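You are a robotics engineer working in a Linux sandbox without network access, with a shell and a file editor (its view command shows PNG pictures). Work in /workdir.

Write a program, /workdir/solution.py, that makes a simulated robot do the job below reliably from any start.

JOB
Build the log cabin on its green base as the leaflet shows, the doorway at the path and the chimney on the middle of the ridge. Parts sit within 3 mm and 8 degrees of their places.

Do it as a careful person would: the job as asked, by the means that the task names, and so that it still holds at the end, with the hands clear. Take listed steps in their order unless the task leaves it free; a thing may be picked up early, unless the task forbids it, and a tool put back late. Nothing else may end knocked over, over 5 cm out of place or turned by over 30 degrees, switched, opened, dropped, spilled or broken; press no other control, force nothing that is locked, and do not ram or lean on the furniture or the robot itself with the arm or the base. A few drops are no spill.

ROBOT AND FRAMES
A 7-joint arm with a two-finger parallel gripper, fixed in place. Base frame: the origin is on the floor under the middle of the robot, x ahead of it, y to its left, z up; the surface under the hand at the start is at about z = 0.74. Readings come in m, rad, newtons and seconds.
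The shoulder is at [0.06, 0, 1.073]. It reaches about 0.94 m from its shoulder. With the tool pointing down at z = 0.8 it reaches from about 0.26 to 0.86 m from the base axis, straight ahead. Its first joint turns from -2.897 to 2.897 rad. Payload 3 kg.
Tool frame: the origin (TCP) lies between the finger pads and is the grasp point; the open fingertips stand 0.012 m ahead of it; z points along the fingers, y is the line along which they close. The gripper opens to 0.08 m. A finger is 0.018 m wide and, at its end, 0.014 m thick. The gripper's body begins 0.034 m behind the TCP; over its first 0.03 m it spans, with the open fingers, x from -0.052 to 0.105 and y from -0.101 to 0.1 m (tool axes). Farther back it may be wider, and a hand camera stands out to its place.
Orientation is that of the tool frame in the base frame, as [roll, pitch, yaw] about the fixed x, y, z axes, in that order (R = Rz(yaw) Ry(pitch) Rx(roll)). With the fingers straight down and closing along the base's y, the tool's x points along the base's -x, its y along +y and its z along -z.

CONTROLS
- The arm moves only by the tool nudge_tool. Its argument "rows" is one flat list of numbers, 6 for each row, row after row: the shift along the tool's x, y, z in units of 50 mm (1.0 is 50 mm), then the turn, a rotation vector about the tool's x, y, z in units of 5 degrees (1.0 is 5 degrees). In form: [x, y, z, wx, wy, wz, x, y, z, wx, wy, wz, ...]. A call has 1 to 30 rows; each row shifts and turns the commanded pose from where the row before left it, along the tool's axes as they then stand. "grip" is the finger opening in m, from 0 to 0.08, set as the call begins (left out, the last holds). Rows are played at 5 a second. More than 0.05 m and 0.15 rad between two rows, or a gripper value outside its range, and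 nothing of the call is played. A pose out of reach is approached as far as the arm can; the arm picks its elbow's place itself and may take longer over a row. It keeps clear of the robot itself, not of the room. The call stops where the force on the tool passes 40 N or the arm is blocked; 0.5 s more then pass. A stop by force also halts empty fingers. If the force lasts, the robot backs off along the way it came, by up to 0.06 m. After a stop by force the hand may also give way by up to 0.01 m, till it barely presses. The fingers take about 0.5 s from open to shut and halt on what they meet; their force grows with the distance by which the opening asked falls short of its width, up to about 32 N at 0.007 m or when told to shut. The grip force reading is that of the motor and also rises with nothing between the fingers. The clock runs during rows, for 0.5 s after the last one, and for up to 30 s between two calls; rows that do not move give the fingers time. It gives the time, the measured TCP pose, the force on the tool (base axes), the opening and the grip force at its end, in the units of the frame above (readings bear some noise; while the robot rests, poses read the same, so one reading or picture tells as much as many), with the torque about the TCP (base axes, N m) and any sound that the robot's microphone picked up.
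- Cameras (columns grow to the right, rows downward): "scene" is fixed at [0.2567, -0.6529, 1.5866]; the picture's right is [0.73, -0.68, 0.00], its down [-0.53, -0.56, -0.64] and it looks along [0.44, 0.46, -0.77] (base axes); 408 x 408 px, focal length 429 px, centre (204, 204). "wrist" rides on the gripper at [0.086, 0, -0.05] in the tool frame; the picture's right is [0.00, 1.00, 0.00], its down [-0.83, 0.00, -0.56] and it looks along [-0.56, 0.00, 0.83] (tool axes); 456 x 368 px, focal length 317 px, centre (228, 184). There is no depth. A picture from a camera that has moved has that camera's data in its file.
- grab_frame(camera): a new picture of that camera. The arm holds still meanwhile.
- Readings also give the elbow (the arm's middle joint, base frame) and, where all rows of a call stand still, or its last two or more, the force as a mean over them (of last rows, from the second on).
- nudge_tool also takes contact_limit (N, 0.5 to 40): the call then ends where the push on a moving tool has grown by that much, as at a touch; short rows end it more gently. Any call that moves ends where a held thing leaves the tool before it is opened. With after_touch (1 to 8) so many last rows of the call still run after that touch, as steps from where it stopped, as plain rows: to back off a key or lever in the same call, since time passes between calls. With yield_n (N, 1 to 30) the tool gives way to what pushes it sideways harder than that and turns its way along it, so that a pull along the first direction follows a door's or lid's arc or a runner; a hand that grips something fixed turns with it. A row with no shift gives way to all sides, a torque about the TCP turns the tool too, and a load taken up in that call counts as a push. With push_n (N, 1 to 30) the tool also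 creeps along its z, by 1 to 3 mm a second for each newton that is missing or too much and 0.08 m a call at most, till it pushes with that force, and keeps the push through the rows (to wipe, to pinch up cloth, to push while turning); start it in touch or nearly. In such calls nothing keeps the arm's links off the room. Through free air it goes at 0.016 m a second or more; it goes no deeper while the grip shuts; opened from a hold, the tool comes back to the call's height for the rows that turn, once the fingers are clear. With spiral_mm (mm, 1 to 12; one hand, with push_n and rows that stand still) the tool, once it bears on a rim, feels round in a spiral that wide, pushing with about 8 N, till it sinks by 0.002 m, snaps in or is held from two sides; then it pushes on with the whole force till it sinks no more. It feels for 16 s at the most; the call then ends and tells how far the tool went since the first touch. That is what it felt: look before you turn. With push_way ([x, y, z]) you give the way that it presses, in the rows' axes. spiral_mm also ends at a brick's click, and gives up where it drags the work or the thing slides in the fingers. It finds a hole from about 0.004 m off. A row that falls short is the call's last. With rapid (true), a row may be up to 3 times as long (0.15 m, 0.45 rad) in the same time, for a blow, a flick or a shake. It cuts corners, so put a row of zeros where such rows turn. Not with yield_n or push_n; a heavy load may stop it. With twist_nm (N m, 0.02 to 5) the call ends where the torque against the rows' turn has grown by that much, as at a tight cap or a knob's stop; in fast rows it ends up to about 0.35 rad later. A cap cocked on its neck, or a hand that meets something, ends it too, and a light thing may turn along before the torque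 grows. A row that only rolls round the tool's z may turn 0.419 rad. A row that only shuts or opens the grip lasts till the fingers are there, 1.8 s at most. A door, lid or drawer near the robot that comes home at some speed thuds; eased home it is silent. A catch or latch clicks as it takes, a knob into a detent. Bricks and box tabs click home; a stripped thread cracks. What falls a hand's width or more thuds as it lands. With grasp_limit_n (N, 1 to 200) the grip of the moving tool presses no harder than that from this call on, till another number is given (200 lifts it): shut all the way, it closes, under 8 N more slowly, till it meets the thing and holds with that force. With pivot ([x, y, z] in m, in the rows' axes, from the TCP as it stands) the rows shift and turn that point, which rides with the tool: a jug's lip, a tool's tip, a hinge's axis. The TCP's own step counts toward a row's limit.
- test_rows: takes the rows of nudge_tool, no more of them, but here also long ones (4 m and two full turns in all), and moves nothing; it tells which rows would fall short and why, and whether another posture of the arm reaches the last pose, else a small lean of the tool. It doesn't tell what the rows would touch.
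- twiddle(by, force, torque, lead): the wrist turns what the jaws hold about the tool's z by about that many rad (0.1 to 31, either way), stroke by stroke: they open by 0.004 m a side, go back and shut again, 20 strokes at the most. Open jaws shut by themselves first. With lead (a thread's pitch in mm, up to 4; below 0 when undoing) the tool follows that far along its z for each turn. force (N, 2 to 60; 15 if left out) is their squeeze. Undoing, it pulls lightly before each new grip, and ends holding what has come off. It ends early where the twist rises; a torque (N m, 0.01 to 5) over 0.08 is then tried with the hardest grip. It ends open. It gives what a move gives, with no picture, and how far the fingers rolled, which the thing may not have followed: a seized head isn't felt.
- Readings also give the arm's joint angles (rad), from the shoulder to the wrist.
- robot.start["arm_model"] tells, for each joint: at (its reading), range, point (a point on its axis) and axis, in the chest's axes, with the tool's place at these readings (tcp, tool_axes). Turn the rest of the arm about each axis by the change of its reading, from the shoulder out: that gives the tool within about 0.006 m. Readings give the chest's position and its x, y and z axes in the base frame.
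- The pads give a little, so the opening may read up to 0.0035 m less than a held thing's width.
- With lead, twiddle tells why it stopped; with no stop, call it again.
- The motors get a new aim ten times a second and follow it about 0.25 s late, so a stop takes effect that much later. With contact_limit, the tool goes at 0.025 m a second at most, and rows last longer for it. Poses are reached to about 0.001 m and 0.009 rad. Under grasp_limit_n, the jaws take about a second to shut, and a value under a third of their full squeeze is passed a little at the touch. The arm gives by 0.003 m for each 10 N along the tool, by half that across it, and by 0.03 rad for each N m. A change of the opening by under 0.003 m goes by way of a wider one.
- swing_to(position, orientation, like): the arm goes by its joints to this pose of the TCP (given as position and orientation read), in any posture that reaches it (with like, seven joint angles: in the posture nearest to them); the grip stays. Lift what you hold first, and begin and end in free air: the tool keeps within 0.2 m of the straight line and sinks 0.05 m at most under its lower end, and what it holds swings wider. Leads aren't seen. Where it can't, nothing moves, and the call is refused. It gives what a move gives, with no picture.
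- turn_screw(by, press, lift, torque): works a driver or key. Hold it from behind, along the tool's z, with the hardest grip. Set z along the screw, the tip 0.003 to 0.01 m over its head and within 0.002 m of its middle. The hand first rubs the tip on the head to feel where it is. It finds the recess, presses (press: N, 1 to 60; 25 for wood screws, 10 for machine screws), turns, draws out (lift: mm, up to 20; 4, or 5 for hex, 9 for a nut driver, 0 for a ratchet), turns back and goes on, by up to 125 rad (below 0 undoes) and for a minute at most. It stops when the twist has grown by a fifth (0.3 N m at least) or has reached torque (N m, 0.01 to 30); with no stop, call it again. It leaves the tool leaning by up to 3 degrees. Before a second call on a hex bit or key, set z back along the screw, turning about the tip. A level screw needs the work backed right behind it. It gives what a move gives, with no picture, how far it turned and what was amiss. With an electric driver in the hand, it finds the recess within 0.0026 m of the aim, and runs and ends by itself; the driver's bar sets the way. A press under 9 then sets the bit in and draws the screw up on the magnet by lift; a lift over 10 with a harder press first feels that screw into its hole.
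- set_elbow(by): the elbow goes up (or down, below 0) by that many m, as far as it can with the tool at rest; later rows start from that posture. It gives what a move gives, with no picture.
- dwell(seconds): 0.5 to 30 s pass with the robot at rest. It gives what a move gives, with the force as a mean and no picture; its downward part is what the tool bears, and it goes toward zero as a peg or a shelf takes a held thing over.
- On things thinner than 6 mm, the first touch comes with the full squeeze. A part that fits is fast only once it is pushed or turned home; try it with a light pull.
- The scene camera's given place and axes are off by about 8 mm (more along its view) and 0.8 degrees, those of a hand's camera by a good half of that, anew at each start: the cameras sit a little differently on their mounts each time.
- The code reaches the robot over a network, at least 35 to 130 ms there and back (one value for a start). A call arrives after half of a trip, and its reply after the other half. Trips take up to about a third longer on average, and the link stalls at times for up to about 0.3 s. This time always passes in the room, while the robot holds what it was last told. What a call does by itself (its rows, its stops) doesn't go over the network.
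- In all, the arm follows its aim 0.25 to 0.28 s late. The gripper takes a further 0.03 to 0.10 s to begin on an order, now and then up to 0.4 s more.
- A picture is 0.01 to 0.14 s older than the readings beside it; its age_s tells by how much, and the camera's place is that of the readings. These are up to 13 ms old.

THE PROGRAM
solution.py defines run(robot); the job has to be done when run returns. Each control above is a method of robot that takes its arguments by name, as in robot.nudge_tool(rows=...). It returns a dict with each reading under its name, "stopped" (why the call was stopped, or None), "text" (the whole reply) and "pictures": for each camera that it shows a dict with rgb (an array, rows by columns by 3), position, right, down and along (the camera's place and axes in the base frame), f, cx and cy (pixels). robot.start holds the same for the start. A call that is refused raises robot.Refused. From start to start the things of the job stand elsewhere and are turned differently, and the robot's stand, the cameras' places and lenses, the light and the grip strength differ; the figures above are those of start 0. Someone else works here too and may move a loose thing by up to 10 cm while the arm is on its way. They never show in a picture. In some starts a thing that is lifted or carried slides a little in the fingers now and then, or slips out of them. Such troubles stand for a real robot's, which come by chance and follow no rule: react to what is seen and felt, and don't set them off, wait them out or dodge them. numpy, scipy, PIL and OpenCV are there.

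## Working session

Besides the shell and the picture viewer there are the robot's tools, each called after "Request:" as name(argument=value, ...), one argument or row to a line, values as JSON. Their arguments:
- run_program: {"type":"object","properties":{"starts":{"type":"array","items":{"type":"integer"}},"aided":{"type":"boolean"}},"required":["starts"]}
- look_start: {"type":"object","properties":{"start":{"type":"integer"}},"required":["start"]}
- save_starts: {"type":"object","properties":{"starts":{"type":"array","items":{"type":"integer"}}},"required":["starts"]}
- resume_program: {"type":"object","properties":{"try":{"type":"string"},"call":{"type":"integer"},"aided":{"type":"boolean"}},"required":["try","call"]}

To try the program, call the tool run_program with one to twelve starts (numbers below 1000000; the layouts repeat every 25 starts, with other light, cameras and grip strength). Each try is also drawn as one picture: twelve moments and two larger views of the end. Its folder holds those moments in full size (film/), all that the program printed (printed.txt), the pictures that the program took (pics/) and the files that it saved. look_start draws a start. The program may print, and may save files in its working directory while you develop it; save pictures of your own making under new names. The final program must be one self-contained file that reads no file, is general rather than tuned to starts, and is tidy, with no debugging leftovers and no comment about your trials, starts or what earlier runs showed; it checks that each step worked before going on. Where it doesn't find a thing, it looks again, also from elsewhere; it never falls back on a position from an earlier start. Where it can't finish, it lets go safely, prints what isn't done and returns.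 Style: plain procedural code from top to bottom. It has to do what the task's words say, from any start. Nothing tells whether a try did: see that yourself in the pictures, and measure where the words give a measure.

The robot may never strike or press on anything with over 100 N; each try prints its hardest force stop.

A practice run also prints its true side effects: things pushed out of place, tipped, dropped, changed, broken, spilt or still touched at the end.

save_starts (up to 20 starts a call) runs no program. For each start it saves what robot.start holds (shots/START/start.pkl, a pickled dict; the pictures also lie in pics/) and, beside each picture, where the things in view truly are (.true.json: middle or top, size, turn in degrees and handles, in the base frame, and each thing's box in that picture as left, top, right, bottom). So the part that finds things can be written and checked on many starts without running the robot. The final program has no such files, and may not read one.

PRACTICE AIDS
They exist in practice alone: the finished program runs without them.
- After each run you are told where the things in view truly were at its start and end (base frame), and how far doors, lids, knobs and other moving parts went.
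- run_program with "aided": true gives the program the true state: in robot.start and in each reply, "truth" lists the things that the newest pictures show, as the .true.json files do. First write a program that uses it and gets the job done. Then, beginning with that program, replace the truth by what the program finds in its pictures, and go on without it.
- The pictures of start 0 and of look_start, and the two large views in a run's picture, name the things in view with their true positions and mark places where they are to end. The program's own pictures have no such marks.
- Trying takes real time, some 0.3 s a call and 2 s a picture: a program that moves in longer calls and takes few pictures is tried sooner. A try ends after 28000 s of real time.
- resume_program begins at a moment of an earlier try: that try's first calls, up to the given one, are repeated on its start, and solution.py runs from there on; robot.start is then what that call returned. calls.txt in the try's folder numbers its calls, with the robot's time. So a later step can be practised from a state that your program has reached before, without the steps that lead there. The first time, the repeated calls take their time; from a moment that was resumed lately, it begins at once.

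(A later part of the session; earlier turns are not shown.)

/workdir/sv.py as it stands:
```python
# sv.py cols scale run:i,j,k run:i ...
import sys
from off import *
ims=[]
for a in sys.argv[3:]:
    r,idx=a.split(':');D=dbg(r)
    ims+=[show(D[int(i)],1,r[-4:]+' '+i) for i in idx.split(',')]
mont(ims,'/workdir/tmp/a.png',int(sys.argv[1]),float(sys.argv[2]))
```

Request:
run_program(
  starts=[27,30,36,41,49,44,46,47,48,63],
)

```text
start 27: the program ran to its end; ended at 2254 s after 1005 calls; force stops 0; side effects: none; picture: runs/030_start27/film.png
truly, at the start (base frame, m): cabin base middle [0.627, 0.016, 0.757], turned -88.0 degrees; side wall log middle [0.427, 0.357, 0.755], turned -176.0 degrees; side wall log middle [0.553, 0.315, 0.759], turned -93.0 degrees; side wall log middle [0.598, 0.313, 0.759], turned -93.0 degrees; side wall log middle [0.642, 0.311, 0.759], turned -93.0 degrees; side wall log middle [0.687, 0.308, 0.759], turned -93.0 degrees; side wall log middle [0.732, 0.306, 0.759], turned -93.0 degrees; door log middle [0.458, 0.142, 0.747], turned -59.0 degrees; end wall log middle [0.507, -0.179, 0.759], turned -90.0 degrees; door log middle [0.57, 0.156, 0.759], turned -120.0 degrees; end wall log middle [0.552, -0.179, 0.759], turned -90.0 degrees; door log middle [0.66, 0.141, 0.759], turned 16.0 degrees; end wall log middle [0.603, -0.157, 0.759], turned 102.0 degrees; door log middle [0.716, 0.178, 0.759], turned 122.0 degrees; end wall log middle [0.642, -0.179, 0.759], turned -90.0 degrees; cabin gable middle [0.789, -0.183, 0.759], turned -98.0 degrees
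truly, at the end (base frame, m): cabin base middle [0.627, 0.016, 0.757], turned -88.0 degrees; side wall log middle [0.643, -0.023, 0.803], turned -178.0 degrees; side wall log middle [0.639, 0.056, 0.803], turned -178.0 degrees; side wall log middle [0.644, -0.023, 0.822], turned -177.0 degrees; side wall log middle [0.64, 0.056, 0.783], turned -178.0 degrees; side wall log middle [0.643, -0.024, 0.783], turned -178.0 degrees; side wall log middle [0.64, 0.057, 0.822], turned -177.0 degrees; door log middle [0.569, 0.054, 0.793], turned -88.0 degrees; end wall log middle [0.712, 0.019, 0.793], turned -87.0 degrees; door log middle [0.572, -0.026, 0.774], turned 92.0 degrees; end wall log middle [0.712, 0.019, 0.774], turned -88.0 degrees; door log middle [0.572, -0.026, 0.793], turned -88.0 degrees; end wall log middle [0.571, 0.014, 0.812], turned 92.0 degrees; door log middle [0.569, 0.053, 0.774], turned 92.0 degrees; end wall log middle [0.713, 0.019, 0.812], turned -88.0 degrees; cabin gable middle [0.799, -0.313, 0.747], turned -68.0 degrees
Not done: still to be placed: gable, roof panel, roof panel, chimney

start 30: the program ran to its end; ended at 828 s after 512 calls; force stops 0; side effects: none; picture: runs/030_start30/film.png
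truly, at the start (base frame, m): cabin base middle [0.624, -0.041, 0.757], turned -89.0 degrees; side wall log middle [0.425, 0.302, 0.754], turned 40.0 degrees; side wall log middle [0.553, 0.263, 0.759], turned -90.0 degrees; side wall log middle [0.598, 0.263, 0.759], turned -90.0 degrees; side wall log middle [0.63, 0.273, 0.759], turned 86.0 degrees; side wall log middle [0.688, 0.263, 0.759], turned -90.0 degrees; side wall log middle [0.733, 0.263, 0.759], turned -90.0 degrees; door log middle [0.417, 0.17, 0.75], turned -50.0 degrees; end wall log middle [0.507, -0.229, 0.759], turned -90.0 degrees; door log middle [0.572, 0.134, 0.759], turned 34.0 degrees; end wall log middle [0.552, -0.229, 0.759], turned -90.0 degrees; door log middle [0.636, 0.082, 0.755], turned 124.0 degrees; end wall log middle [0.604, -0.245, 0.759], turned 94.0 degrees; door log middle [0.728, 0.117, 0.759], turned -139.0 degrees; end wall log middle [0.642, -0.229, 0.759], turned -90.0 degrees; cabin gable middle [0.687, -0.229, 0.77], turned -90.0 degrees
truly, at the end (base frame, m): cabin base middle [0.624, -0.041, 0.757], turned -89.0 degrees; side wall log middle [0.638, -0.001, 0.803], turned 1.0 degrees; side wall log middle [0.64, -0.081, 0.803], turned -179.0 degrees; side wall log middle [0.638, 0.0, 0.822], turned -179.0 degrees; side wall log middle [0.639, -0.08, 0.822], turned 1.0 degrees; side wall log middle [0.639, -0.081, 0.783], turned -179.0 degrees; side wall log middle [0.638, -0.001, 0.783], turned -179.0 degrees; door log middle [0.567, -0.002, 0.774], turned -89.0 degrees; end wall log middle [0.71, -0.04, 0.793], turned -89.0 degrees; door log middle [0.568, -0.082, 0.774], turned -89.0 degrees; end wall log middle [0.71, -0.04, 0.774], turned -89.0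 degrees; door log middle [0.567, -0.001, 0.793], turned 91.0 degrees; end wall log middle [0.71, -0.04, 0.812], turned 91.0 degrees; door log middle [0.568, -0.081, 0.793], turned 91.0 degrees; end wall log middle [0.568, -0.042, 0.812], turned -89.0 degrees; cabin gable middle [0.709, -0.039, 0.843], turned -89.0 degrees
The cabin is built.

start 36: the program ran to its end; ended at 1571 s after 785 calls; force stops 0; side effects: none; picture: runs/030_start36/film.png
truly, at the start (base frame, m): cabin base middle [0.679, 0.018, 0.757], turned -86.0 degrees; side wall log middle [0.464, 0.289, 0.754], turned -155.0 degrees; side wall log middle [0.591, 0.315, 0.759], turned -86.0 degrees; side wall log middle [0.636, 0.319, 0.759], turned -86.0 degrees; side wall log middle [0.681, 0.322, 0.759], turned -86.0 degrees; side wall log middle [0.74, 0.337, 0.759], turned -72.0 degrees; side wall log middle [0.82, 0.322, 0.747], turned -88.0 degrees; door log middle [0.532, 0.217, 0.755], turned 159.0 degrees; end wall log middle [0.488, -0.21, 0.754], turned 161.0 degrees; door log middle [0.614, 0.181, 0.759], turned -47.0 degrees; end wall log middle [0.597, -0.195, 0.759], turned -87.0 degrees; door log middle [0.712, 0.163, 0.759], turned 18.0 degrees; end wall log middle [0.642, -0.193, 0.759], turned -87.0 degrees; door log middle [0.795, 0.192, 0.759], turned 61.0 degrees; end wall log middle [0.687, -0.191, 0.759], turned -87.0 degrees; cabin gable middle [0.38, -0.262, 0.762], turned 117.0 degrees
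truly, at the end (base frame, m): cabin base middle [0.678, 0.018, 0.757], turned -86.0 degrees; side wall log middle [0.691, 0.059, 0.803], turned -177.0 degrees; side wall log middle [0.696, -0.021, 0.803], turned -176.0 degrees; side wall log middle [0.691, 0.059, 0.783], turned -177.0 degrees; side wall log middle [0.696, -0.021, 0.783], turned -177.0 degrees; side wall log middle [0.696, -0.021, 0.822], turned -177.0 degrees; side wall log middle [0.691, 0.058, 0.822], turned -176.0 degrees; door log middle [0.62, 0.054, 0.793], turned 94.0 degrees; end wall log middle [0.764, 0.023, 0.812], turned -87.0 degrees; door log middle [0.62, 0.055, 0.774], turned -87.0 degrees; end wall log middle [0.764, 0.023, 0.793], turned -86.0 degrees; door log middle [0.625, -0.025, 0.774], turned -87.0 degrees; end wall log middle [0.622, 0.015, 0.812], turned -87.0 degrees; door log middle [0.625, -0.025, 0.793], turned 93.0 degrees; end wall log middle [0.764, 0.023, 0.774], turned -87.0 degrees; cabin gable middle [0.765, 0.023, 0.843], turned -87.0 degrees
The cabin is built.

start 41: the program ran to its end; ended at 1161 s after 606 calls; force stops 2, the hardest at 40 N; side effects: none; picture: runs/030_start41/film.png
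truly, at the start (base frame, m): cabin base middle [0.692, 0.019, 0.757], turned -94.0 degrees; side wall log middle [0.496, 0.349, 0.756], turned 29.0 degrees; side wall log middle [0.603, 0.313, 0.759], turned -90.0 degrees; side wall log middle [0.648, 0.313, 0.759], turned -90.0 degrees; side wall log middle [0.693, 0.313, 0.759], turned -90.0 degrees; side wall log middle [0.738, 0.313, 0.759], turned -90.0 degrees; side wall log middle [0.837, 0.404, 0.747], turned -63.0 degrees; door log middle [0.588, 0.183, 0.759], turned -25.0 degrees; end wall log middle [0.491, -0.147, 0.75], turned -101.0 degrees; door log middle [0.639, 0.169, 0.759], turned -90.0 degrees; end wall log middle [0.589, -0.192, 0.759], turned 67.0 degrees; door log middle [0.747, 0.183, 0.759], turned -22.0 degrees; end wall log middle [0.647, -0.179, 0.759], turned -90.0 degrees; door log middle [0.803, 0.159, 0.759], turned 68.0 degrees; end wall log middle [0.692, -0.179, 0.759], turned -90.0 degrees; cabin gable middle [0.739, -0.166, 0.77], turned -86.0 degrees
truly, at the end (base frame, m): cabin base middle [0.692, 0.019, 0.757], turned -94.0 degrees; side wall log middle [0.71, 0.058, 0.783], turned -4.0 degrees; side wall log middle [0.704, -0.021, 0.822], turned 176.0 degrees; side wall log middle [0.709, 0.058, 0.803], turned 176.0 degrees; side wall log middle [0.704, -0.022, 0.783], turned 176.0 degrees; side wall log middle [0.704, -0.022, 0.803], turned 176.0 degrees; side wall log middle [0.845, 0.421, 0.747], turned -63.0 degrees; door log middle [0.633, -0.017, 0.793], turned -94.0 degrees; end wall log middle [0.777, 0.013, 0.812], turned 86.0 degrees; door log middle [0.638, 0.063, 0.774], turned -94.0 degrees; end wall log middle [0.777, 0.013, 0.774], turned 86.0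 degrees; door log middle [0.633, -0.017, 0.774], turned -94.0 degrees; end wall log middle [0.777, 0.013, 0.793], turned -94.0 degrees; door log middle [0.638, 0.063, 0.793], turned 86.0 degrees; end wall log middle [0.636, 0.023, 0.812], turned -94.0 degrees; cabin gable middle [0.739, -0.166, 0.77], turned -86.0 degrees
Not done: still to be placed: side log, gable, gable, roof panel, roof panel, chimney

start 49: the program ran to its end; ended at 961 s after 576 calls; force stops 0; side effects: none; picture: runs/030_start49/film.png
truly, at the start (base frame, m): cabin base middle [0.534, 0.484, 0.757], turned -45.0 degrees; side wall log middle [0.224, 0.594, 0.756], turned 149.0 degrees; side wall log middle [0.274, 0.655, 0.759], turned -46.0 degrees; side wall log middle [0.307, 0.686, 0.759], turned -46.0 degrees; side wall log middle [0.339, 0.717, 0.759], turned -46.0 degrees; side wall log middle [0.371, 0.749, 0.759], turned -46.0 degrees; side wall log middle [0.378, 0.818, 0.759], turned -47.0 degrees; door log middle [0.281, 0.443, 0.75], turned 126.0 degrees; end wall log middle [0.47, 0.236, 0.75], turned -55.0 degrees; door log middle [0.369, 0.533, 0.759], turned -121.0 degrees; end wall log middle [0.623, 0.299, 0.759], turned -45.0 degrees; door log middle [0.426, 0.625, 0.759], turned 162.0 degrees; end wall log middle [0.655, 0.331, 0.759], turned -45.0 degrees; door log middle [0.526, 0.628, 0.75], turned -136.0 degrees; end wall log middle [0.687, 0.363, 0.759], turned -45.0 degrees; cabin gable middle [0.719, 0.395, 0.77], turned -45.0 degrees
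truly, at the end (base frame, m): cabin base middle [0.534, 0.484, 0.757], turned -45.0 degrees; side wall log middle [0.516, 0.523, 0.783], turned 45.0 degrees; side wall log middle [0.573, 0.466, 0.803], turned -135.0 degrees; side wall log middle [0.573, 0.466, 0.783], turned -135.0 degrees; side wall log middle [0.516, 0.523, 0.803], turned -135.0 degrees; side wall log middle [0.572, 0.466, 0.822], turned -135.0 degrees; side wall log middle [0.516, 0.523, 0.822], turned -135.0 degrees; door log middle [0.466, 0.474, 0.774], turned 135.0 degrees; end wall log middle [0.595, 0.546, 0.774], turned -45.0 degrees; door log middle [0.522, 0.416, 0.793], turned 135.0 degrees; end wall log middle [0.494, 0.444, 0.812], turned -45.0 degrees; door log middle [0.522, 0.417, 0.774], turned 135.0 degrees; end wall log middle [0.594, 0.545, 0.793], turned -45.0 degrees; door log middle [0.466, 0.473, 0.793], turned -45.0 degrees; end wall log middle [0.594, 0.545, 0.812], turned -45.0 degrees; cabin gable middle [0.594, 0.545, 0.843], turned -45.0 degrees
The cabin is built.

start 44: the program ran to its end; ended at 832 s after 540 calls; force stops 0; side effects: none; picture: runs/030_start44/film.png
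truly, at the start (base frame, m): cabin base middle [0.569, 0.444, 0.757], turned -44.0 degrees; side wall log middle [0.238, 0.562, 0.756], turned 100.0 degrees; side wall log middle [0.311, 0.612, 0.759], turned -45.0 degrees; side wall log middle [0.346, 0.659, 0.759], turned 133.0 degrees; side wall log middle [0.374, 0.676, 0.759], turned -45.0 degrees; side wall log middle [0.406, 0.707, 0.759], turned -45.0 degrees; side wall log middle [0.487, 0.781, 0.755], turned 13.0 degrees; door log middle [0.395, 0.492, 0.759], turned -45.0 degrees; end wall log middle [0.615, 0.231, 0.759], turned 136.0 degrees; door log middle [0.433, 0.57, 0.759], turned 27.0 degrees; end wall log middle [0.659, 0.264, 0.759], turned -45.0 degrees; door log middle [0.482, 0.547, 0.759], turned 27.0 degrees; end wall log middle [0.69, 0.296, 0.759], turned -45.0 degrees; door log middle [0.537, 0.646, 0.759], turned 128.0 degrees; end wall log middle [0.722, 0.328, 0.759], turned -45.0 degrees; cabin gable middle [0.494, 0.189, 0.762], turned -152.0 degrees
truly, at the end (base frame, m): cabin base middle [0.568, 0.444, 0.757], turned -44.0 degrees; side wall log middle [0.551, 0.483, 0.783], turned 45.0 degrees; side wall log middle [0.607, 0.426, 0.783], turned -135.0 degrees; side wall log middle [0.608, 0.427, 0.822], turned 46.0 degrees; side wall log middle [0.55, 0.482, 0.803], turned -134.0 degrees; side wall log middle [0.607, 0.426, 0.803], turned -134.0 degrees; side wall log middle [0.551, 0.483, 0.822], turned -134.0 degrees; door log middle [0.557, 0.375, 0.793], turned -44.0 degrees; end wall log middle [0.629, 0.505, 0.774], turned 135.0 degrees; door log middle [0.558, 0.375, 0.774], turned -45.0 degrees; end wall log middle [0.529, 0.404, 0.812], turned -44.0 degrees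; door log middle [0.5, 0.432, 0.774], turned -44.0 degrees; end wall log middle [0.629, 0.505, 0.793], turned -45.0 degrees; door log middle [0.501, 0.432, 0.793], turned 136.0 degrees; end wall log middle [0.629, 0.505, 0.812], turned -44.0 degrees; cabin gable middle [0.629, 0.506, 0.843], turned -44.0 degrees
The cabin is built.

start 46: the program ran to its end; ended at 799 s after 510 calls; force stops 0; side effects: none; picture: runs/030_start46/film.png
truly, at the start (base frame, m): cabin base middle [0.684, 0.014, 0.757], turned -89.0 degrees; side wall log middle [0.486, 0.309, 0.755], turned 8.0 degrees; side wall log middle [0.603, 0.313, 0.759], turned -90.0 degrees; side wall log middle [0.648, 0.313, 0.759], turned -90.0 degrees; side wall log middle [0.693, 0.313, 0.759], turned -90.0 degrees; side wall log middle [0.738, 0.313, 0.759], turned -90.0 degrees; side wall log middle [0.804, 0.34, 0.759], turned -112.0 degrees; door log middle [0.547, 0.164, 0.759], turned -161.0 degrees; end wall log middle [0.519, -0.188, 0.756], turned 47.0 degrees; door log middle [0.621, 0.176, 0.759], turned -151.0 degrees; end wall log middle [0.602, -0.179, 0.759], turned -90.0 degrees; door log middle [0.701, 0.169, 0.759], turned -90.0 degrees; end wall log middle [0.647, -0.179, 0.759], turned -90.0 degrees; door log middle [0.772, 0.139, 0.756], turned 102.0 degrees; end wall log middle [0.692, -0.179, 0.759], turned -90.0 degrees; cabin gable middle [0.737, -0.179, 0.77], turned -90.0 degrees
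truly, at the end (base frame, m): cabin base middle [0.684, 0.014, 0.757], turned -89.0 degrees; side wall log middle [0.698, 0.054, 0.803], turned 1.0 degrees; side wall log middle [0.7, -0.025, 0.822], turned -179.0 degrees; side wall log middle [0.7, -0.026, 0.803], turned -179.0 degrees; side wall log middle [0.7, -0.026, 0.783], turned -178.0 degrees; side wall log middle [0.698, 0.054, 0.783], turned -179.0 degrees; side wall log middle [0.698, 0.055, 0.822], turned -179.0 degrees; door log middle [0.627, 0.052, 0.774], turned 91.0 degrees; end wall log middle [0.628, 0.013, 0.812], turned 91.0 degrees; door log middle [0.629, -0.028, 0.793], turned 92.0 degrees; end wall log middle [0.77, 0.016, 0.774], turned -89.0 degrees; door log middle [0.629, -0.028, 0.774], turned -89.0 degrees; end wall log middle [0.77, 0.016, 0.793], turned -89.0 degrees; door log middle [0.627, 0.052, 0.793], turned -88.0 degrees; end wall log middle [0.77, 0.016, 0.812], turned -89.0 degrees; cabin gable middle [0.769, 0.017, 0.843], turned -89.0 degrees
The cabin is built.

start 47: the program ran to its end; ended at 1615 s after 1067 calls; force stops 0; side effects: none; picture: runs/030_start47/film.png
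truly, at the start (base frame, m): cabin base middle [0.692, -0.038, 0.757], turned -89.0 degrees; side wall log middle [0.386, 0.209, 0.75], turned 86.0 degrees; side wall log middle [0.604, 0.247, 0.759], turned -90.0 degrees; side wall log middle [0.649, 0.247, 0.759], turned -90.0 degrees; side wall log middle [0.694, 0.247, 0.759], turned -90.0 degrees; side wall log middle [0.739, 0.246, 0.759], turned -90.0 degrees; side wall log middle [0.784, 0.246, 0.759], turned -90.0 degrees; end wall log middle [0.51, -0.21, 0.756], turned 163.0 degrees; door log middle [0.624, 0.097, 0.759], turned 130.0 degrees; end wall log middle [0.602, -0.229, 0.759], turned -90.0 degrees; door log middle [0.718, 0.108, 0.759], turned 21.0 degrees; end wall log middle [0.647, -0.229, 0.759], turned -90.0 degrees; door log middle [0.781, 0.107, 0.759], turned 168.0 degrees; end wall log middle [0.692, -0.229, 0.759], turned -90.0 degrees; cabin gable middle [0.737, -0.229, 0.77], turned -90.0 degrees; roof panel middle [0.694, -0.359, 0.76], turned 0.0 degrees
truly, at the end (base frame, m): cabin base middle [0.692, -0.038, 0.757], turned -89.0 degrees; side wall log middle [0.707, -0.077, 0.822], turned 1.0 degrees; side wall log middle [0.706, 0.002, 0.803], turned -179.0 degrees; side wall log middle [0.708, -0.078, 0.803], turned -179.0 degrees; side wall log middle [0.706, 0.002, 0.783], turned -179.0 degrees; side wall log middle [0.707, -0.078, 0.783], turned -179.0 degrees; side wall log middle [0.706, 0.003, 0.822], turned -179.0 degrees; door log middle [0.635, 0.001, 0.774], turned 91.0 degrees; end wall log middle [0.778, -0.036, 0.774], turned -89.0 degrees; door log middle [0.637, -0.08, 0.774], turned 91.0 degrees; end wall log middle [0.778, -0.037, 0.793], turned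 -89.0 degrees; door log middle [0.637, -0.079, 0.793], turned -89.0 degrees; end wall log middle [0.636, -0.038, 0.812], turned -89.0 degrees; door log middle [0.635, 0.001, 0.793], turned 91.0 degrees; end wall log middle [0.778, -0.036, 0.812], turned -89.0 degrees; cabin gable middle [0.778, -0.036, 0.843], turned -89.0 degrees
The cabin is built.

start 48: the program ran to its end; ended at 765 s after 488 calls; force stops 0; side effects: none; picture: runs/030_start48/film.png
truly, at the start (base frame, m): cabin base middle [0.659, -0.134, 0.757], turned -90.0 degrees; side wall log middle [0.49, 0.144, 0.755], turned 163.0 degrees; side wall log middle [0.607, 0.175, 0.759], turned -84.0 degrees; side wall log middle [0.652, 0.18, 0.759], turned -84.0 degrees; side wall log middle [0.697, 0.184, 0.759], turned -84.0 degrees; side wall log middle [0.742, 0.189, 0.759], turned -84.0 degrees; side wall log middle [0.791, 0.201, 0.759], turned -74.0 degrees; door log middle [0.478, -0.034, 0.75], turned -131.0 degrees; end wall log middle [0.5, -0.326, 0.75], turned 105.0 degrees; door log middle [0.647, 0.035, 0.759], turned 86.0 degrees; end wall log middle [0.603, -0.329, 0.759], turned -90.0 degrees; door log middle [0.678, -0.023, 0.75], turned -7.0 degrees; end wall log middle [0.648, -0.329, 0.759], turned -90.0 degrees; door log middle [0.805, 0.034, 0.759], turned 147.0 degrees; end wall log middle [0.693, -0.329, 0.759], turned -90.0 degrees; cabin gable middle [0.738, -0.329, 0.77], turned -90.0 degrees
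truly, at the end (base frame, m): cabin base middle [0.6, -0.162, 0.757], turned -93.0 degrees; side wall log middle [0.613, -0.203, 0.803], turned 177.0 degrees; side wall log middle [0.617, -0.123, 0.783], turned 177.0 degrees; side wall log middle [0.617, -0.123, 0.803], turned 177.0 degrees; side wall log middle [0.613, -0.203, 0.783], turned 177.0 degrees; side wall log middle [0.613, -0.203, 0.822], turned 177.0 degrees; door log middle [0.541, -0.199, 0.774], turned -93.0 degrees; end wall log middle [0.544, -0.16, 0.812], turned -93.0 degrees; door log middle [0.542, -0.199, 0.793], turned 87.0 degrees; end wall log middle [0.685, -0.166, 0.774], turned -93.0 degrees; door log middle [0.545, -0.119, 0.774], turned -93.0 degrees; end wall log middle [0.686, -0.167, 0.793], turned -93.0 degrees; door log middle [0.546, -0.12, 0.793], turned 87.0 degrees; end wall log middle [0.686, -0.167, 0.812], turned -93.0 degrees; cabin gable middle [0.686, -0.166, 0.843], turned -93.0 degrees; roof panel middle [0.617, -0.129, 0.853], turned -3.0 degrees
The cabin is built.

start 63: the program ran to its end; ended at 872 s after 535 calls; force stops 0; side effects: none; picture: runs/030_start63/film.png
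truly, at the start (base frame, m): cabin base middle [0.479, 0.57, 0.757], turned -41.0 degrees; side wall log middle [0.126, 0.543, 0.75], turned -53.0 degrees; side wall log middle [0.204, 0.718, 0.759], turned -45.0 degrees; side wall log middle [0.236, 0.75, 0.759], turned -45.0 degrees; side wall log middle [0.244, 0.806, 0.759], turned -54.0 degrees; side wall log middle [0.3, 0.814, 0.759], turned -45.0 degrees; side wall log middle [0.344, 0.83, 0.759], turned 138.0 degrees; door log middle [0.159, 0.599, 0.75], turned 161.0 degrees; end wall log middle [0.522, 0.344, 0.759], turned -45.0 degrees; door log middle [0.321, 0.634, 0.759], turned 70.0 degrees; end wall log middle [0.554, 0.376, 0.759], turned -45.0 degrees; door log middle [0.376, 0.686, 0.759], turned -45.0 degrees; end wall log middle [0.586, 0.407, 0.759], turned -45.0 degrees; door log middle [0.428, 0.706, 0.759], turned 159.0 degrees; end wall log middle [0.618, 0.439, 0.759], turned -45.0 degrees; cabin gable middle [0.65, 0.47, 0.77], turned -45.0 degrees
truly, at the end (base frame, m): cabin base middle [0.479, 0.57, 0.757], turned -41.0 degrees; side wall log middle [0.519, 0.555, 0.783], turned -131.0 degrees; side wall log middle [0.459, 0.607, 0.783], turned -131.0 degrees; side wall log middle [0.519, 0.555, 0.803], turned -131.0 degrees; side wall log middle [0.459, 0.607, 0.803], turned -131.0 degrees; side wall log middle [0.519, 0.555, 0.822], turned -131.0 degrees; side wall log middle [0.459, 0.608, 0.822], turned -131.0 degrees; door log middle [0.412, 0.555, 0.774], turned 139.0 degrees; end wall log middle [0.536, 0.635, 0.774], turned -41.0 degrees; door log middle [0.472, 0.502, 0.774], turned -41.0 degrees; end wall log middle [0.536, 0.634, 0.793], turned -41.0 degrees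; door log middle [0.472, 0.501, 0.793], turned -41.0 degrees; end wall log middle [0.442, 0.528, 0.812], turned -41.0 degrees; door log middle [0.411, 0.554, 0.793], turned 138.0 degrees; end wall log middle [0.536, 0.635, 0.812], turned -41.0 degrees; cabin gable middle [0.536, 0.635, 0.843], turned -41.0 degrees
The cabin is built.
```

```bash
cd /workdir; for s in 27 41; do echo == $s; ./lg.sh 030_start$s | cut -c1-260 | head -22; done
```

```text
== 27
cal [0. 0. 0. 0. 0. 0. 0.82 0.89 0.85 0.9 0.84 0.79] chim 0.156 [462.2 -428.9 755.] 0.87 0 survey
found 19 mount [-1.6 -1.2 4.7 0.1 -0.4 -0.2] [641.1 16.3 764.2]
0d t56 (570,156): c1=79 c2=70 h3=66 S2.9 R3.3 R2.7 R-0.7 k4=79
2e t140 (552,-179): c9=91 c10=88 h11=80 S2.7 R2.4 R-0.2 k12=83
6d t279 (458,142) up0.0,1.0*: c25=82 c26=68 aside h27=91 h28=91 S-0.1 ?29 ?30 gone door log [442.2 194.8 751.1] 0.72 seen door log [441.2 197.5 751.1] 0.82
7e t362 (507,-179): c35=92 c36=89 h37=66 S3.2 R0.3 k38=71
8s t394 (425,356): c39=78 c40=90 h41=71 S3.5 R3.5 R3.3 R1.2 k42=73
10e t472 (602,-157): c47=91 c48=87 h49=60 S3.6 R0.1 k50=66
15g t632 (788,-183) up0.0,0.8*: c67=55 stroke [-0.3 0.7 -7.5] [-0.7, 0.7, 4.0] ?68 ?69 gone gable [788.5 -183.3 759.2] 0.1 seen gable [780.8 -236.8 746.7] 0.76
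15g t660 (780,-236) up-0.0,1.0*: c70=54(1/7) stroke [0.3 0.3 -1.3] [-1.3, 2.8, 5.7] ?71 ?72 gone gable [780.7 -236.2 747.3] 0.06 seen gable [798.9 -267.1 747.9] 0.9
15g t687 (798,-267) up0.0,1.0*: c73=89 stroke [-0.4 -2.1 0.5] [-0.1, -1.4, 4.6] ?74 ?75 gone gable [798.4 -266.7 747.3] 0.05 seen gable [778.9 -194.6 750.9] 0.72
15g t716 (778,-194) up-0.0,1.0*: c76=52(4/9) ?77 ?78
15g t733 (779,-194) up-0.0,1.0*: c79=50 stroke [0.1 1.1 0.4] [-0.1, 0.7, 5.0] ?80 ?81 gone gable [778.8 -194.8 747.3] 0.01 seen gable [799. -259. 747.4] 0.92
15g t760 (799,-259) up-0.0,1.0*: c82=90 stroke [-0.47 -0.47 0.11] [-0.5, -1.9, 3.8] ?83 ?84 gone gable [798.5 -258.8 747.3] 0.3 seen gable [797.4 -226. 748.] 0.92
15g t787 (797,-226) up-0.0,1.0*: c85=86 stroke [1. 2.2 0.5] [-0.9, 0.8, 5.1] ?86 ?87 gone gable [796.9 -225.7 747.3] 0.27 seen gable [798.2 -260.4 747.4] 0.91
15g t814 (798,-260) up0.0,1.0*: c88=66 stroke [-1.2 -2.4 0.4] [-1.8, -0.7, 5.3] ?89 ?90 gone gable [797.3 -260.6 747.3] 0.31 seen gable [796.5 -223.5 747.6] 0.91
15g t840 (796,-223) up0.0,1.0*: c91=71 stroke [1.3 1.1 0.2] [-0.9, 2.4, 4.0] ?92 ?93 gone gable [796.8 -223.5 747.3] 0.05 seen gable [779.1 -297.3 750.2] 0.75
15g t868 (779,-297) up0.0,1.0*: c94=79(3/10)
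15r t880 (709,-462)*: c95=88 aside h96=83(1/6) h97=82 S0.3 ?98 ?99
15g t918 (777,-297) up-0.0,-1.0*: c100=51 stroke [-0.12 -0.75 0.47] [0.4, -0.5, 3.1] ?101 ?102 gone gable [777.8 -297. 747.3] 0.01 seen gable [795.1 -234.4 747.8] 0.92
15g t945 (795,-234) up-0.0,1.0*: c103=83 stroke [0.26 0.3 0.28] [0.5, 1.9, 5.4] ?104 ?105 gone gable [795.3 -234.2 747.3] 0.29 seen gable [796. -268.1 747.7] 0.9
15g t974 (796,-268) up-0.0,1.0*: c106=65 stroke [0.2 -1.5 0.4] [-0.8, -1.6, 5.2] ?107 ?108 gone gable [795.1 -268.2 747.3] 0.06 seen gable [812.3 -225.5 747.3] 0.91
== 41
cal [0. 0. 0. 0. 0. 0. 0.84 0.88 0.82 0.86 0.86 0.78] chim 0.13 [489.5 -393.2 755.7] 0.86 0 survey
found 19 mount [3.2 0.6 3.3 -0.1 0.3 -0.4] [706.5 18.6 764.4]
1d t98 (639,169): c5=89 c6=81 h7=61 S4.0 R0.3 k8=81
2e t127 (588,-191): c9=92 c10=93 h11=83 S3.0 R-0.1 k12=85
4s t191 (496,349): c17=78 c18=87 h19=71 S3.5 R1.7 k20=75
6d t250 (802,158): c25=71(3/103)
6d t258 (804,158) up-0.0,1.0*: c26=46(2/113)
6d t269 (803,158) up-0.1,0.4: c27=72(1/105)
6d t279 (803,158) up0.0,1.0*: c28=64(2/1) c29=72(1/5) aside h30=40(3/0) h31=45 S-2.2 ?32 ?33
6d t321 (491,194): c34=81(4/90)
6d t327 (488,196) up-0.0,1.0*: c35=80 c36=82 aside h37=77 h38=77 S-0.1 ?39 ?40
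6d t362 (492,194): c41=84(2/15)
7e t398 (490,-146): c46=93 c47=94 DROPPED 415.9 [675.4 -64.3 866.8] 0.0 k48=62(4/2) k49=67 ?50 ?51 seen end log [521. -136.3 748.5] 0.83
7e t433 (647,-178): c52=91 c53=90 h54=71 S3.3 R-0.0 k55=71
11e t557 (521,-136) up0.0,1.0*: c68=84 c69=93 aside h70=92 h71=93 S-0.3 ?72 ?73
11e t592 (453,-205) up-0.0,-1.0*: c74=80 c75=81 aside h76=76 h77=75 S0.4 ?78 ?79
11e t635 (452,-205) up1.0,0.0*: c80=85 c81=87 aside h82=87 h83=86 S-0.4 ?84 ?85
11e t671 (453,-226) up-1.0,-0.0*: c86=92 stroke [-0.95 0.76 -0.5] [-0.5, 0.5, 2.0] ?87 ?88 gone end log [453.5 -226.6 798.9] 0.08 seen end log [416.4 -170.4 750.9] 0.85
11e t694 (416,-170): c89=92 c90=93 h91=61 S0.2 k92=70 k93=68
13s t774 (837,404) up0.0,1.0*: c98=79 stroke [-1.9 -0.1 -10.6] [3.0, 1.1, 3.4] ?99 ?100
13s t810 (836,404) up0.0,1.0*: c101=73 stroke [25.5 -47.7 -11.] [0.4, -0.6, 1.2] stopped in row 20: the force on the tool passed its limit at ?102 ?103 gone side log [837.6 404.4 747.6] 0.2 seen side log [844.2 414.8 747.4] 0.87
13s t843 (844,414) up0.0,1.0*: c104=82 stroke [24.5 -24.2 -10.1] [-0.2, -0.6, 1.1] stopped in row 17: the force on the tool passed its limit at ?105 ?106
```

```bash
cd /workdir && python3 sv.py 3 .85 030_start27:67,69,72,78,93 030_start41:98,99,101,106; for s in 36 47; do echo == $s; ./lg.sh 030_start$s | cut -c1-230 | head -32; done
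```

```text
== 36
cal [0. 0. 0. 0. 0. 0. 0.85 0.82 0.81 0.84 0.81 0.79] chim 0.074 [558. -334.7 770.5] 0.8 0 survey
found 19 mount [-6.2 2.2 13.9 0.2 -0.3 0.7] [692.7 18.9 764.6]
0d t53 (710,162): c1=90 c2=79 h3=76 S3.9 R3.6 R-0.5 k4=77
2e t129 (686,-191): c9=91 c10=88 h11=85 S4.2 R4.0 R0.5 k12=84
11e t414 (487,-210): c45=84 c46=92 h47=52 S0.1 k48=69 k49=66
12s t455 (739,336): c50=83 c51=88 h52=80(4/5) S-0.4 k53=71
13s t494 (820,321) up0.0,1.0*: c54=83(3/0) stroke [0.2 1.6 -1.1] [-0.2, 1.2, 4.4] ?55 ?56 gone side log [817.4 321.1 747.7] 0.12 seen side log [823.5 203.8 747.7] 0.84
13s t525 (823,203) up0.0,1.0*: c57=83 stroke [0.9 -0.8 -1.9] [-0.3, 1.7, 4.1] ?58 ?59 gone side log [822.1 203.4 747.7] 0.21 seen side log [818.8 164.5 747.2] 0.83
13s t552 (818,164) up-0.0,1.0*: c60=68 stroke [-0.58 -0.63 -0.35] [-0.1, -0.8, 4.9] ?61 ?62 gone side log [818.7 165.2 747.8] 0.12 seen side log [818.1 281.6 747.6] 0.85
13s t587 (818,281) up0.0,1.0*: c63=74 stroke [0.1 -0.4 -1.8] [-0.5, -0.2, 4.6] ?64 ?65 gone side log [817.8 281. 747.8] 0.17 seen side log [811.7 319.6 747.4] 0.84
13s t614 (811,319) up0.0,1.0*: c66=82 stroke [0.07 -0.65 -0.92] [-1.0, 0.9, 3.6] ?67 ?68 gone side log [809.8 319.1 747.8] 0.02 seen side log [841.1 203. 748.2] 0.82
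13s t643 (841,203) up0.0,1.0*: c69=76 width 0.0002 [-0.5, 0.9, 4.6] [0.74 -0.06] [-0.6 -3.4] ?70 ?71 seen side log [846.4 203.8 748.] 0.85
13s t666 (846,203) up0.0,1.0*: c72=77 stroke [0.8 -1. -1.1] [0.4, -2.3, 4.0] ?73 ?74 gone side log [846.6 203.8 747.8] 0.04 seen side log [853.2 321. 747.7] 0.86
13s t695 (853,321) up0.0,1.0*: c75=89 aside h76=73 h77=75 S0.4 ?78 ?79
13s t735 (637,282) up0.0,-1.0*: c80=76 c81=83 aside h82=81 h83=80 S-0.5 ?84 ?85
13s t784 (637,282) up1.0,0.0*: c86=84(2/1) c87=86 aside h88=82 h89=82 S9.5 ?90 ?91 gone side log [638.2 282.3 768.3] 0.82 seen side log [638.6 284.3 759.] 0.83
13s t824 (638,284): c92=84 c93=89 h94=77 S3.1 R-0.4 k95=60
14g t856 (378,-262): c96=93(3/0) c97=84 h98=91 S0.7 k99=90
15g t891 (775,-187): c100=92 c101=86 h102=91 S4.4 R0.4 k103=85
17r t951 (592,-490)*: c108=87 stroke [1. -0.9 -3.6] [1.0, -0.9, 2.4] ?109 ?110
17r t986 (592,-489)*: c111=12(9/5) ?112 ?113
17r t1010 (592,-489)*: c114=10(7/4) ?115 ?116
17r t1030 (592,-489)*: c117=2(5/2) ?118 ?119
17r t1053 (592,-489)*: c120=2(0/4) ?121 ?122
17r t1077 (592,-489)*: c123=2(5/0) ?124 ?125
17r t1100 (592,-489)*: c126=5(6/4) ?127 ?128
17r t1125 (592,-489)*: c129=3(3/3) ?130 ?131
17r t1144 (592,-489)*: c132=4(3/3) ?133 ?134
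17r t1167 (592,-489)*: c135=9(6/0) ?136 ?137
17r t1191 (592,-489)*: c138=5 ?139 ?140
17r t1219 (592,-489)*: c141=3 ?142 ?143
17r t1241 (592,-489)*: c144=10(5/1) ?145 ?146
== 47
cal [0. 0. 0. 0. 0. 0. 0.83 0.82 0.84 0.87 0.82 0.77] chim 0.14 [399.9 -435.6 760.4] 0.83 0 survey
found 19 mount [-2.4 0. 6.9 -0.1 -0.1 0.2] [707.2 -38. 763.2]
0d t63 (624,96): c1=90 c2=83 h3=67 S3.4 R3.2 R-0.3 k4=72
1d t112 (539,114): c5=91 c6=81 h7=54 S4.5 R0.0 k8=75
2e t147 (647,-229): c9=47 c10=54 c11=56 h12=38 aside h13=46 h14=55 S1.4 k15=86 ?16 ?17
10e t433 (370,-294): c50=47 c51=56 c52=48 h53=41 S4.5 R4.6 R4.4 R4.2 h54=45 S4.9 R4.6 R5.0 R4.8 h55=50 S5.1 R4.9 R4.9 R5.0 h56=47 S5.1 R5.0 R5.0 R5.4 h57=47 S5.2 R4.9 R4.8 R5.0 h58=47 S4.9 R5.0 R5.1 R5.0 h59=49 S5.0 R5.2 R4.9 R5.1
10e t597 (429,-274): c66=45 c67=52 c68=46 h69=38 S4.0 R3.7 R4.1 R3.9 h70=40 S4.7 R4.5 R4.5 R4.5 h71=42 S4.6 R4.7 R4.6 R4.5 h72=43 S4.6 R4.6 R4.3 R4.4 h73=43 S5.1 R4.6 R4.6 R4.9 h74=43 S4.6 R4.4 R4.5 R4.5 h75=41 S4.9 R4.7 R4.7 R4.6
10e t768 (430,-273): c82=46 c83=51 c84=47 h85=39 S5.0 R5.0 R4.8 R4.8 h86=43 S5.6 R5.3 R5.4 R5.5 h87=41 S5.5 R5.3 R5.4 R5.4 h88=43 S5.4 R5.3 R5.0 R5.2 h89=44 S5.1 R4.9 R5.2 R5.1 h90=42 S5.0 R5.2 R5.0 R5.1 h91=43 aside h92=45 h93=55
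10e t896 (431,-274): c97=47 c98=52 c99=46 h100=40 S3.9 R3.3 R3.5 R3.8 h101=39 S4.4 R4.4 R4.6 R4.2 h102=41 S6.8 R4.6 R4.8 R4.6 h103=41 S4.9 R4.6 R4.7 R4.7 h104=43 S5.3 R5.0 R4.8 R5.0 h105=41 S5.2 R4.9 R4.6 R4.9 h106=43 S5.2 R5.2 R5
10e t1049 (430,-273): c113=47 c114=52 c115=46 h116=41 S4.9 R4.9 R4.9 R4.7 h117=40 S5.4 R5.2 R5.4 R5.5 h118=43 S5.6 R5.2 R5.3 R5.0 h119=44 S5.0 R5.1 R4.8 R5.1 h120=44 S5.0 R4.7 R4.8 R4.5 h121=41 S5.6 R5.3 R5.3 R5.4 h122=41 S5.4 R5.
10e t1209 (430,-274): c129=45 blocked [-0.8 0.1 -49.5 0.1 0.2 0.1] [0.1, 1.6, -0.2] ?130 ?131
10e t1229 (430,-274): c132=44 blocked [0.1 -0.8 -51. -0.2 0.3 -0.2] [-0.5, 0.0, 0.5] ?133 ?134 seen end log [415.9 -296.5 749.1] 0.86
10e t1243 (415,-296): c135=94 c136=93 h137=60 S3.6 R2.6 R-0.8 k138=65
17r t1463 (673,-526)*: c163=82(2/0) stroke [-2.3 0.2 -7.4] [-0.3, 0.0, 0.0] ?164 ?165 gone roof panel [675.3 -527.6 754.9] 0.11 seen roof panel [625.3 -520.3 750.4] 0.91
17r t1496 (625,-520)*: c166=93 aside h167=95(1/6) h168=94 S-0.8 ?169 ?170
17r t1530 (411,-233): c171=91 c172=96 h173=83 S0.3 k174=87 k175=82
END 1615.4 side 0.26 [1.1 -1.5 0.1] 0.1 | side 0.32 [0.1 2.8 -0.5] 0.5 | gabl 0.65 [0.3 0.8 0.9] 0.5 | gabl 0.57 [0.6 0.7 0.4] 0.4 | roof 0.70 [0. -0.1 0.6] 0.5 | roof 0.64 [0.8 1.3 0.1] 0.6 | chim 0.63 [0.2 -0.6 0.4] 1.3
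```

View /workdir/tmp/a.png

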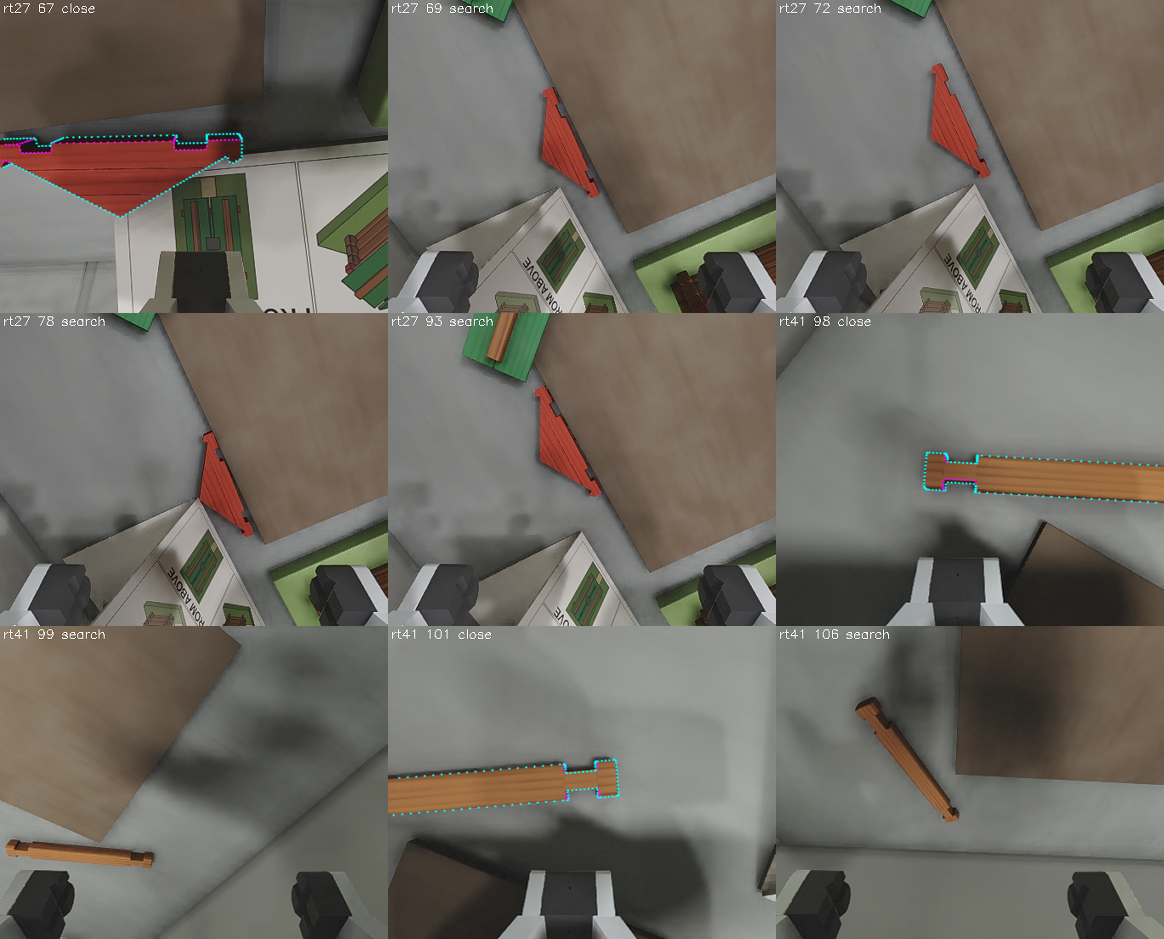

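```bash
cd /workdir && python3 sv.py 3 .8 030_start36:108,110,111,117 030_start47:9,12; grep -E "^17" runs/030_start36/log.txt | cut -c1-170 | sed -n '1,4p;18,30p'; for s in 30 49 44 46 48 63; do echo == $s; ./lg.sh 030_start$s | tail -n +3 | grep -vE '^[0-9]+[a-z] t[0-9]+ \([-0-9,]+\): c[0-9]+=[6-9][0-9] c[0-9]+=[6-9][0-9] h[0-9]+=[5-9][0-9]( [SR][-0-9.]+){1,4}( k[0-9]+=[0-9]+){1,2}$' | cut -c1-230 | head -12; done
```

```text
17 roof panel t 951.9 from [592.3 -490.2 753.2] [-0.01 -0.1 1.] stroke [-103.9 60. 0.] [0. 0. -1.]
17 roof panel t 986.6 from [592.8 -489.1 754.3] [0. -0.11 0.99] stroke [-103.9 60. 0.] [0. 0. -1.]
17 roof panel t 1010.2 from [592.8 -489.1 754.3] [0. -0.11 0.99] stroke [-103.9 60. 0.] [0.25 -0.23 -0.94]
17 roof panel t 1030.5 from [592.8 -489.1 754.3] [0. -0.11 0.99] stroke [-103.9 60. 0.] [0.1 -0.33 -0.94]
17 roof panel t 1356.3 from [592.8 -489.1 754.3] [0. -0.11 0.99] stroke [-103.9 60. 0.] [0. 0. -1.]
17 roof panel t 1378.0 from [491.2 -435. 757.1] [-0.08 0.01 1.] grasp [-28. 0. 12.] [0. 0. -1.] 33 [-0. 0.51 0.86] True
17 roof panel t 1433.3 from [359.6 -389.6 751.8] [-0. -0. 1.] grasp [-28. 0. 12.] [0. 0. -1.] 33 [-0. 0.51 0.86] True
17 roof panel t 1496.5 from [358.8 -390.5 752.5] [0. -0. 1.] grasp [-28. 0. 12.] [0. 0. -1.] 33 [-0. 0.51 0.86] True
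== 30
6d t255 (636,81)*: c25=66 c26=65 aside h27=82 h28=85 S0.3 ?29 ?30
12s t458 (597,262)*: c56=90 c57=75 aside h58=81 h59=72 S0.2 ?60 ?61
18c t683 (485,-514) up0.0,1.0*: c87=88 stroke [1.3 1.3 -1.1] [1.1, 1.0, 5.3] ?88 ?89 gone chimney [485.1 -514.1 755.] 0.17 chim 0.129 [448.9 -515.8 755.6] 0.87
18c t707 (448,-515) up0.0,1.0*: c90=95 c91=95 aside h92=76 h93=86 S-0.1 ?94 ?95
18c t742 (439,-409) up-0.0,1.0*: c96=89 c97=82(2/5) aside h98=74 h99=76 S-0.1 ?100 ?101 gone chimney [439.6 -409.7 764.] 0.4 chim 0.084 [442.7 -408.5 762.7] 0.81
END 828.3 side 0.37 [1.3 0.2 -0.4] 0.9 | side 0.32 [0.1 2.4 -0.5] 1.2 | gabl 0.64 [0.9 0.1 0.] 0.2 | gabl 0.61 [0.3 0.2 -0.2] 0.3 | roof 0.71 [0.2 0.3 0.4] 0.4 | roof 0.72 [-0.5 0.8 -0.3] 0.3 | chim 0.77 [0.6 0.8 0.1] 0.7
== 49
1d t104 (368,533): c5=0(4/1) blocked [1.4 1.5 -49.2 0.1 0.3 -0.3] [-0.2, 1.1, -0.1] ?6 ?7 gone door log [368.6 533.3 758.3] 0.0 seen door log [404.6 601.2 758.4] 0.84
13s t554 (378,818)*: c59=78 aside h60=88(9/12) h61=92 S0.4 ?62 ?63
15g t656 (750,427)*: c72=89 aside h73=88(2/8) h74=92 S0.9 ?75 ?76
17r t765 (901,196)*: c86=84 stroke [0.8 -0.1 -14.3] [-0.1, 1.3, 3.2] ?87 ?88 gone roof panel [902. 197.3 756.4] 0.03 seen roof panel [827.2 122. 757.3] 0.85
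17r t800 (827,122)*: c89=82 aside h90=80(1/6) DROPPED 817.9 [692.6 14.4 816.] 0.0 k91=89 k92=84 ?93 ?94 seen roof panel [825.4 113.4 756.7] 0.88
17r t838 (825,113)*: c95=83 aside h96=80(1/6) h97=81 S0.2 ?98 ?99
END 960.7 side 0.26 [0.6 -1.4 -0.6] 1.7 | side 0.34 [-0.2 2.5 -0.8] 1.3 | gabl 0.69 [0.6 0.2 0.2] 0.3 | gabl 0.66 [-0.3 0.2 0.1] 0.5 | roof 0.78 [-0. -0.2 0.1] 0.5 | roof 0.78 [-0. 0.5 -0.1] 0.4 | chim 0.73 [0.4 -0.3 0.2] 1.0
== 44
9s t361 (346,658)*: c37=84 aside h38=86(1/8) h39=83 S-0.2 ?40 ?41
10e t431 (721,327): c46=5(5/91) blocked [-0.4 0.8 -48.4 0.2 -0.1 0.] [0.3, 0.2, -0.9] ?47 ?48 gone end log [721.7 327.7 758.1] 0.0 seen end log [758.7 235.1 757.8] 0.87
13s t540 (486,780)*: c61=75 c62=75 aside h63=73 h64=72 S-1.5 ?65 ?66
15g t646 (785,391)*: c75=86 aside h76=89(2/16) h77=93 S0.4 ?78 ?79
END 832.0 side 0.18 [-0.4 -2.3 -0.3] 0.1 | side 0.18 [0.5 2.9 -0.6] 1.3 | gabl 0.70 [0.4 -0.4 0.2] 0.3 | gabl 0.60 [0.1 -0.1 0.2] 0.3 | roof 0.74 [0. -0.2 0.] 0.4 | roof 0.77 [0.3 0.5 -0.] 0.3 | chim 0.68 [-0.4 1.2 0.2] 1.1
== 46
1d t105 (621,176): c5=23(3/6) blocked [0.3 -1.9 -48.6 -0.4 -0. 0.] [0.0, 0.0, 0.0] ?6 ?7 gone door log [621.3 176.3 758.6] 0.0 seen door log [699.1 198.6 758.7] 0.83
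1d t119 (546,164): c8=88 c9=64 h10=46 S4.1 R-0.7 k11=78
6d t271 (772,138)*: c28=74 c29=78 aside h30=32 h31=30 S0.3 ?32 ?33
13s t531 (804,340): c63=83(0/5) c64=92 h65=75 S-0.0 k66=69
17r t648 (754,-469)*: c79=83 stroke [-0.8 -0.8 -13.8] [0.7, 0.0, 1.3] ?80 ?81 gone roof panel [753.4 -468.6 756.] 0.21 seen roof panel [691.1 -462.6 754.3] 0.87
17r t679 (691,-462)*: c82=91 aside h83=86(0/6) h84=94 S0.6 ?85 ?86
END 799.2 side 0.16 [1.1 -1.5 -0.4] 1.4 | side 0.40 [-0.4 -1. -0.] 1.0 | gabl 0.69 [1.1 -0.1 -0.4] 0.9 | gabl 0.63 [1.7 0.4 -0.3] 0.6 | roof 0.75 [0.4 1.3 0.7] 0.5 | roof 0.78 [0.6 1.4 -0.6] 0.3 | chim 0.84 [-0.7 0.7 0.2] 1.1
== 48
0d t54 (646,35): c1=84 c2=80 h3=67 aside h4=74 h5=77 S0.3 6 FOLLOW [614.6 -162.3 764.8] ?7 ?8
16r t641 (694,-458): c73=93 c74=93 h75=90 S0.8 k76=86 k77=77 k78=79
END 764.6 side 0.21 [1.7 -3. -0.1] 0.1 | side 0.16 [0.2 0.2 -0.1] 0.2 | gabl 0.67 [-0. -0.9 -0.1] 0.6 | gabl 0.52 [0.7 -0.8 -0.2] 0.6 | roof 0.71 [0.3 0.2 0.3] 0.8 | roof 0.65 [1.6 0.5 -0.1] 0.7 | chim 0.53 [-0.7 0.6 0.] 0.4
== 63
12s t454 (299,814)*: c50=84 aside h51=92(2/8) h52=89 S0.3 ?53 ?54
13s t532 (344,830)*: c59=68 aside h60=81(10/14) h61=83 S-0.1 ?62 ?63
15g t654 (681,502)*: c72=86 aside h73=93(1/9) h74=93 S0.9 ?75 ?76
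17r t754 (800,207)*: c85=92 c86=89 aside h87=82 h88=81 S0.3 ?89 ?90
END 871.9 side 0.37 [-0.8 -2.9 -0.7] 0.2 | side 0.29 [0.3 3.1 -0.4] 1.5 | gabl 0.66 [0.3 -0.1 -0.2] 0.5 | gabl 0.65 [0.2 -0.3 -0.4] 0.6 | roof 0.76 [-0.5 0.3 0.2] 0.4 | roof 0.80 [0.1 0.4 -0.2] 0.1 | chim 0.71 [0. 0.3 0.] 0.9
```

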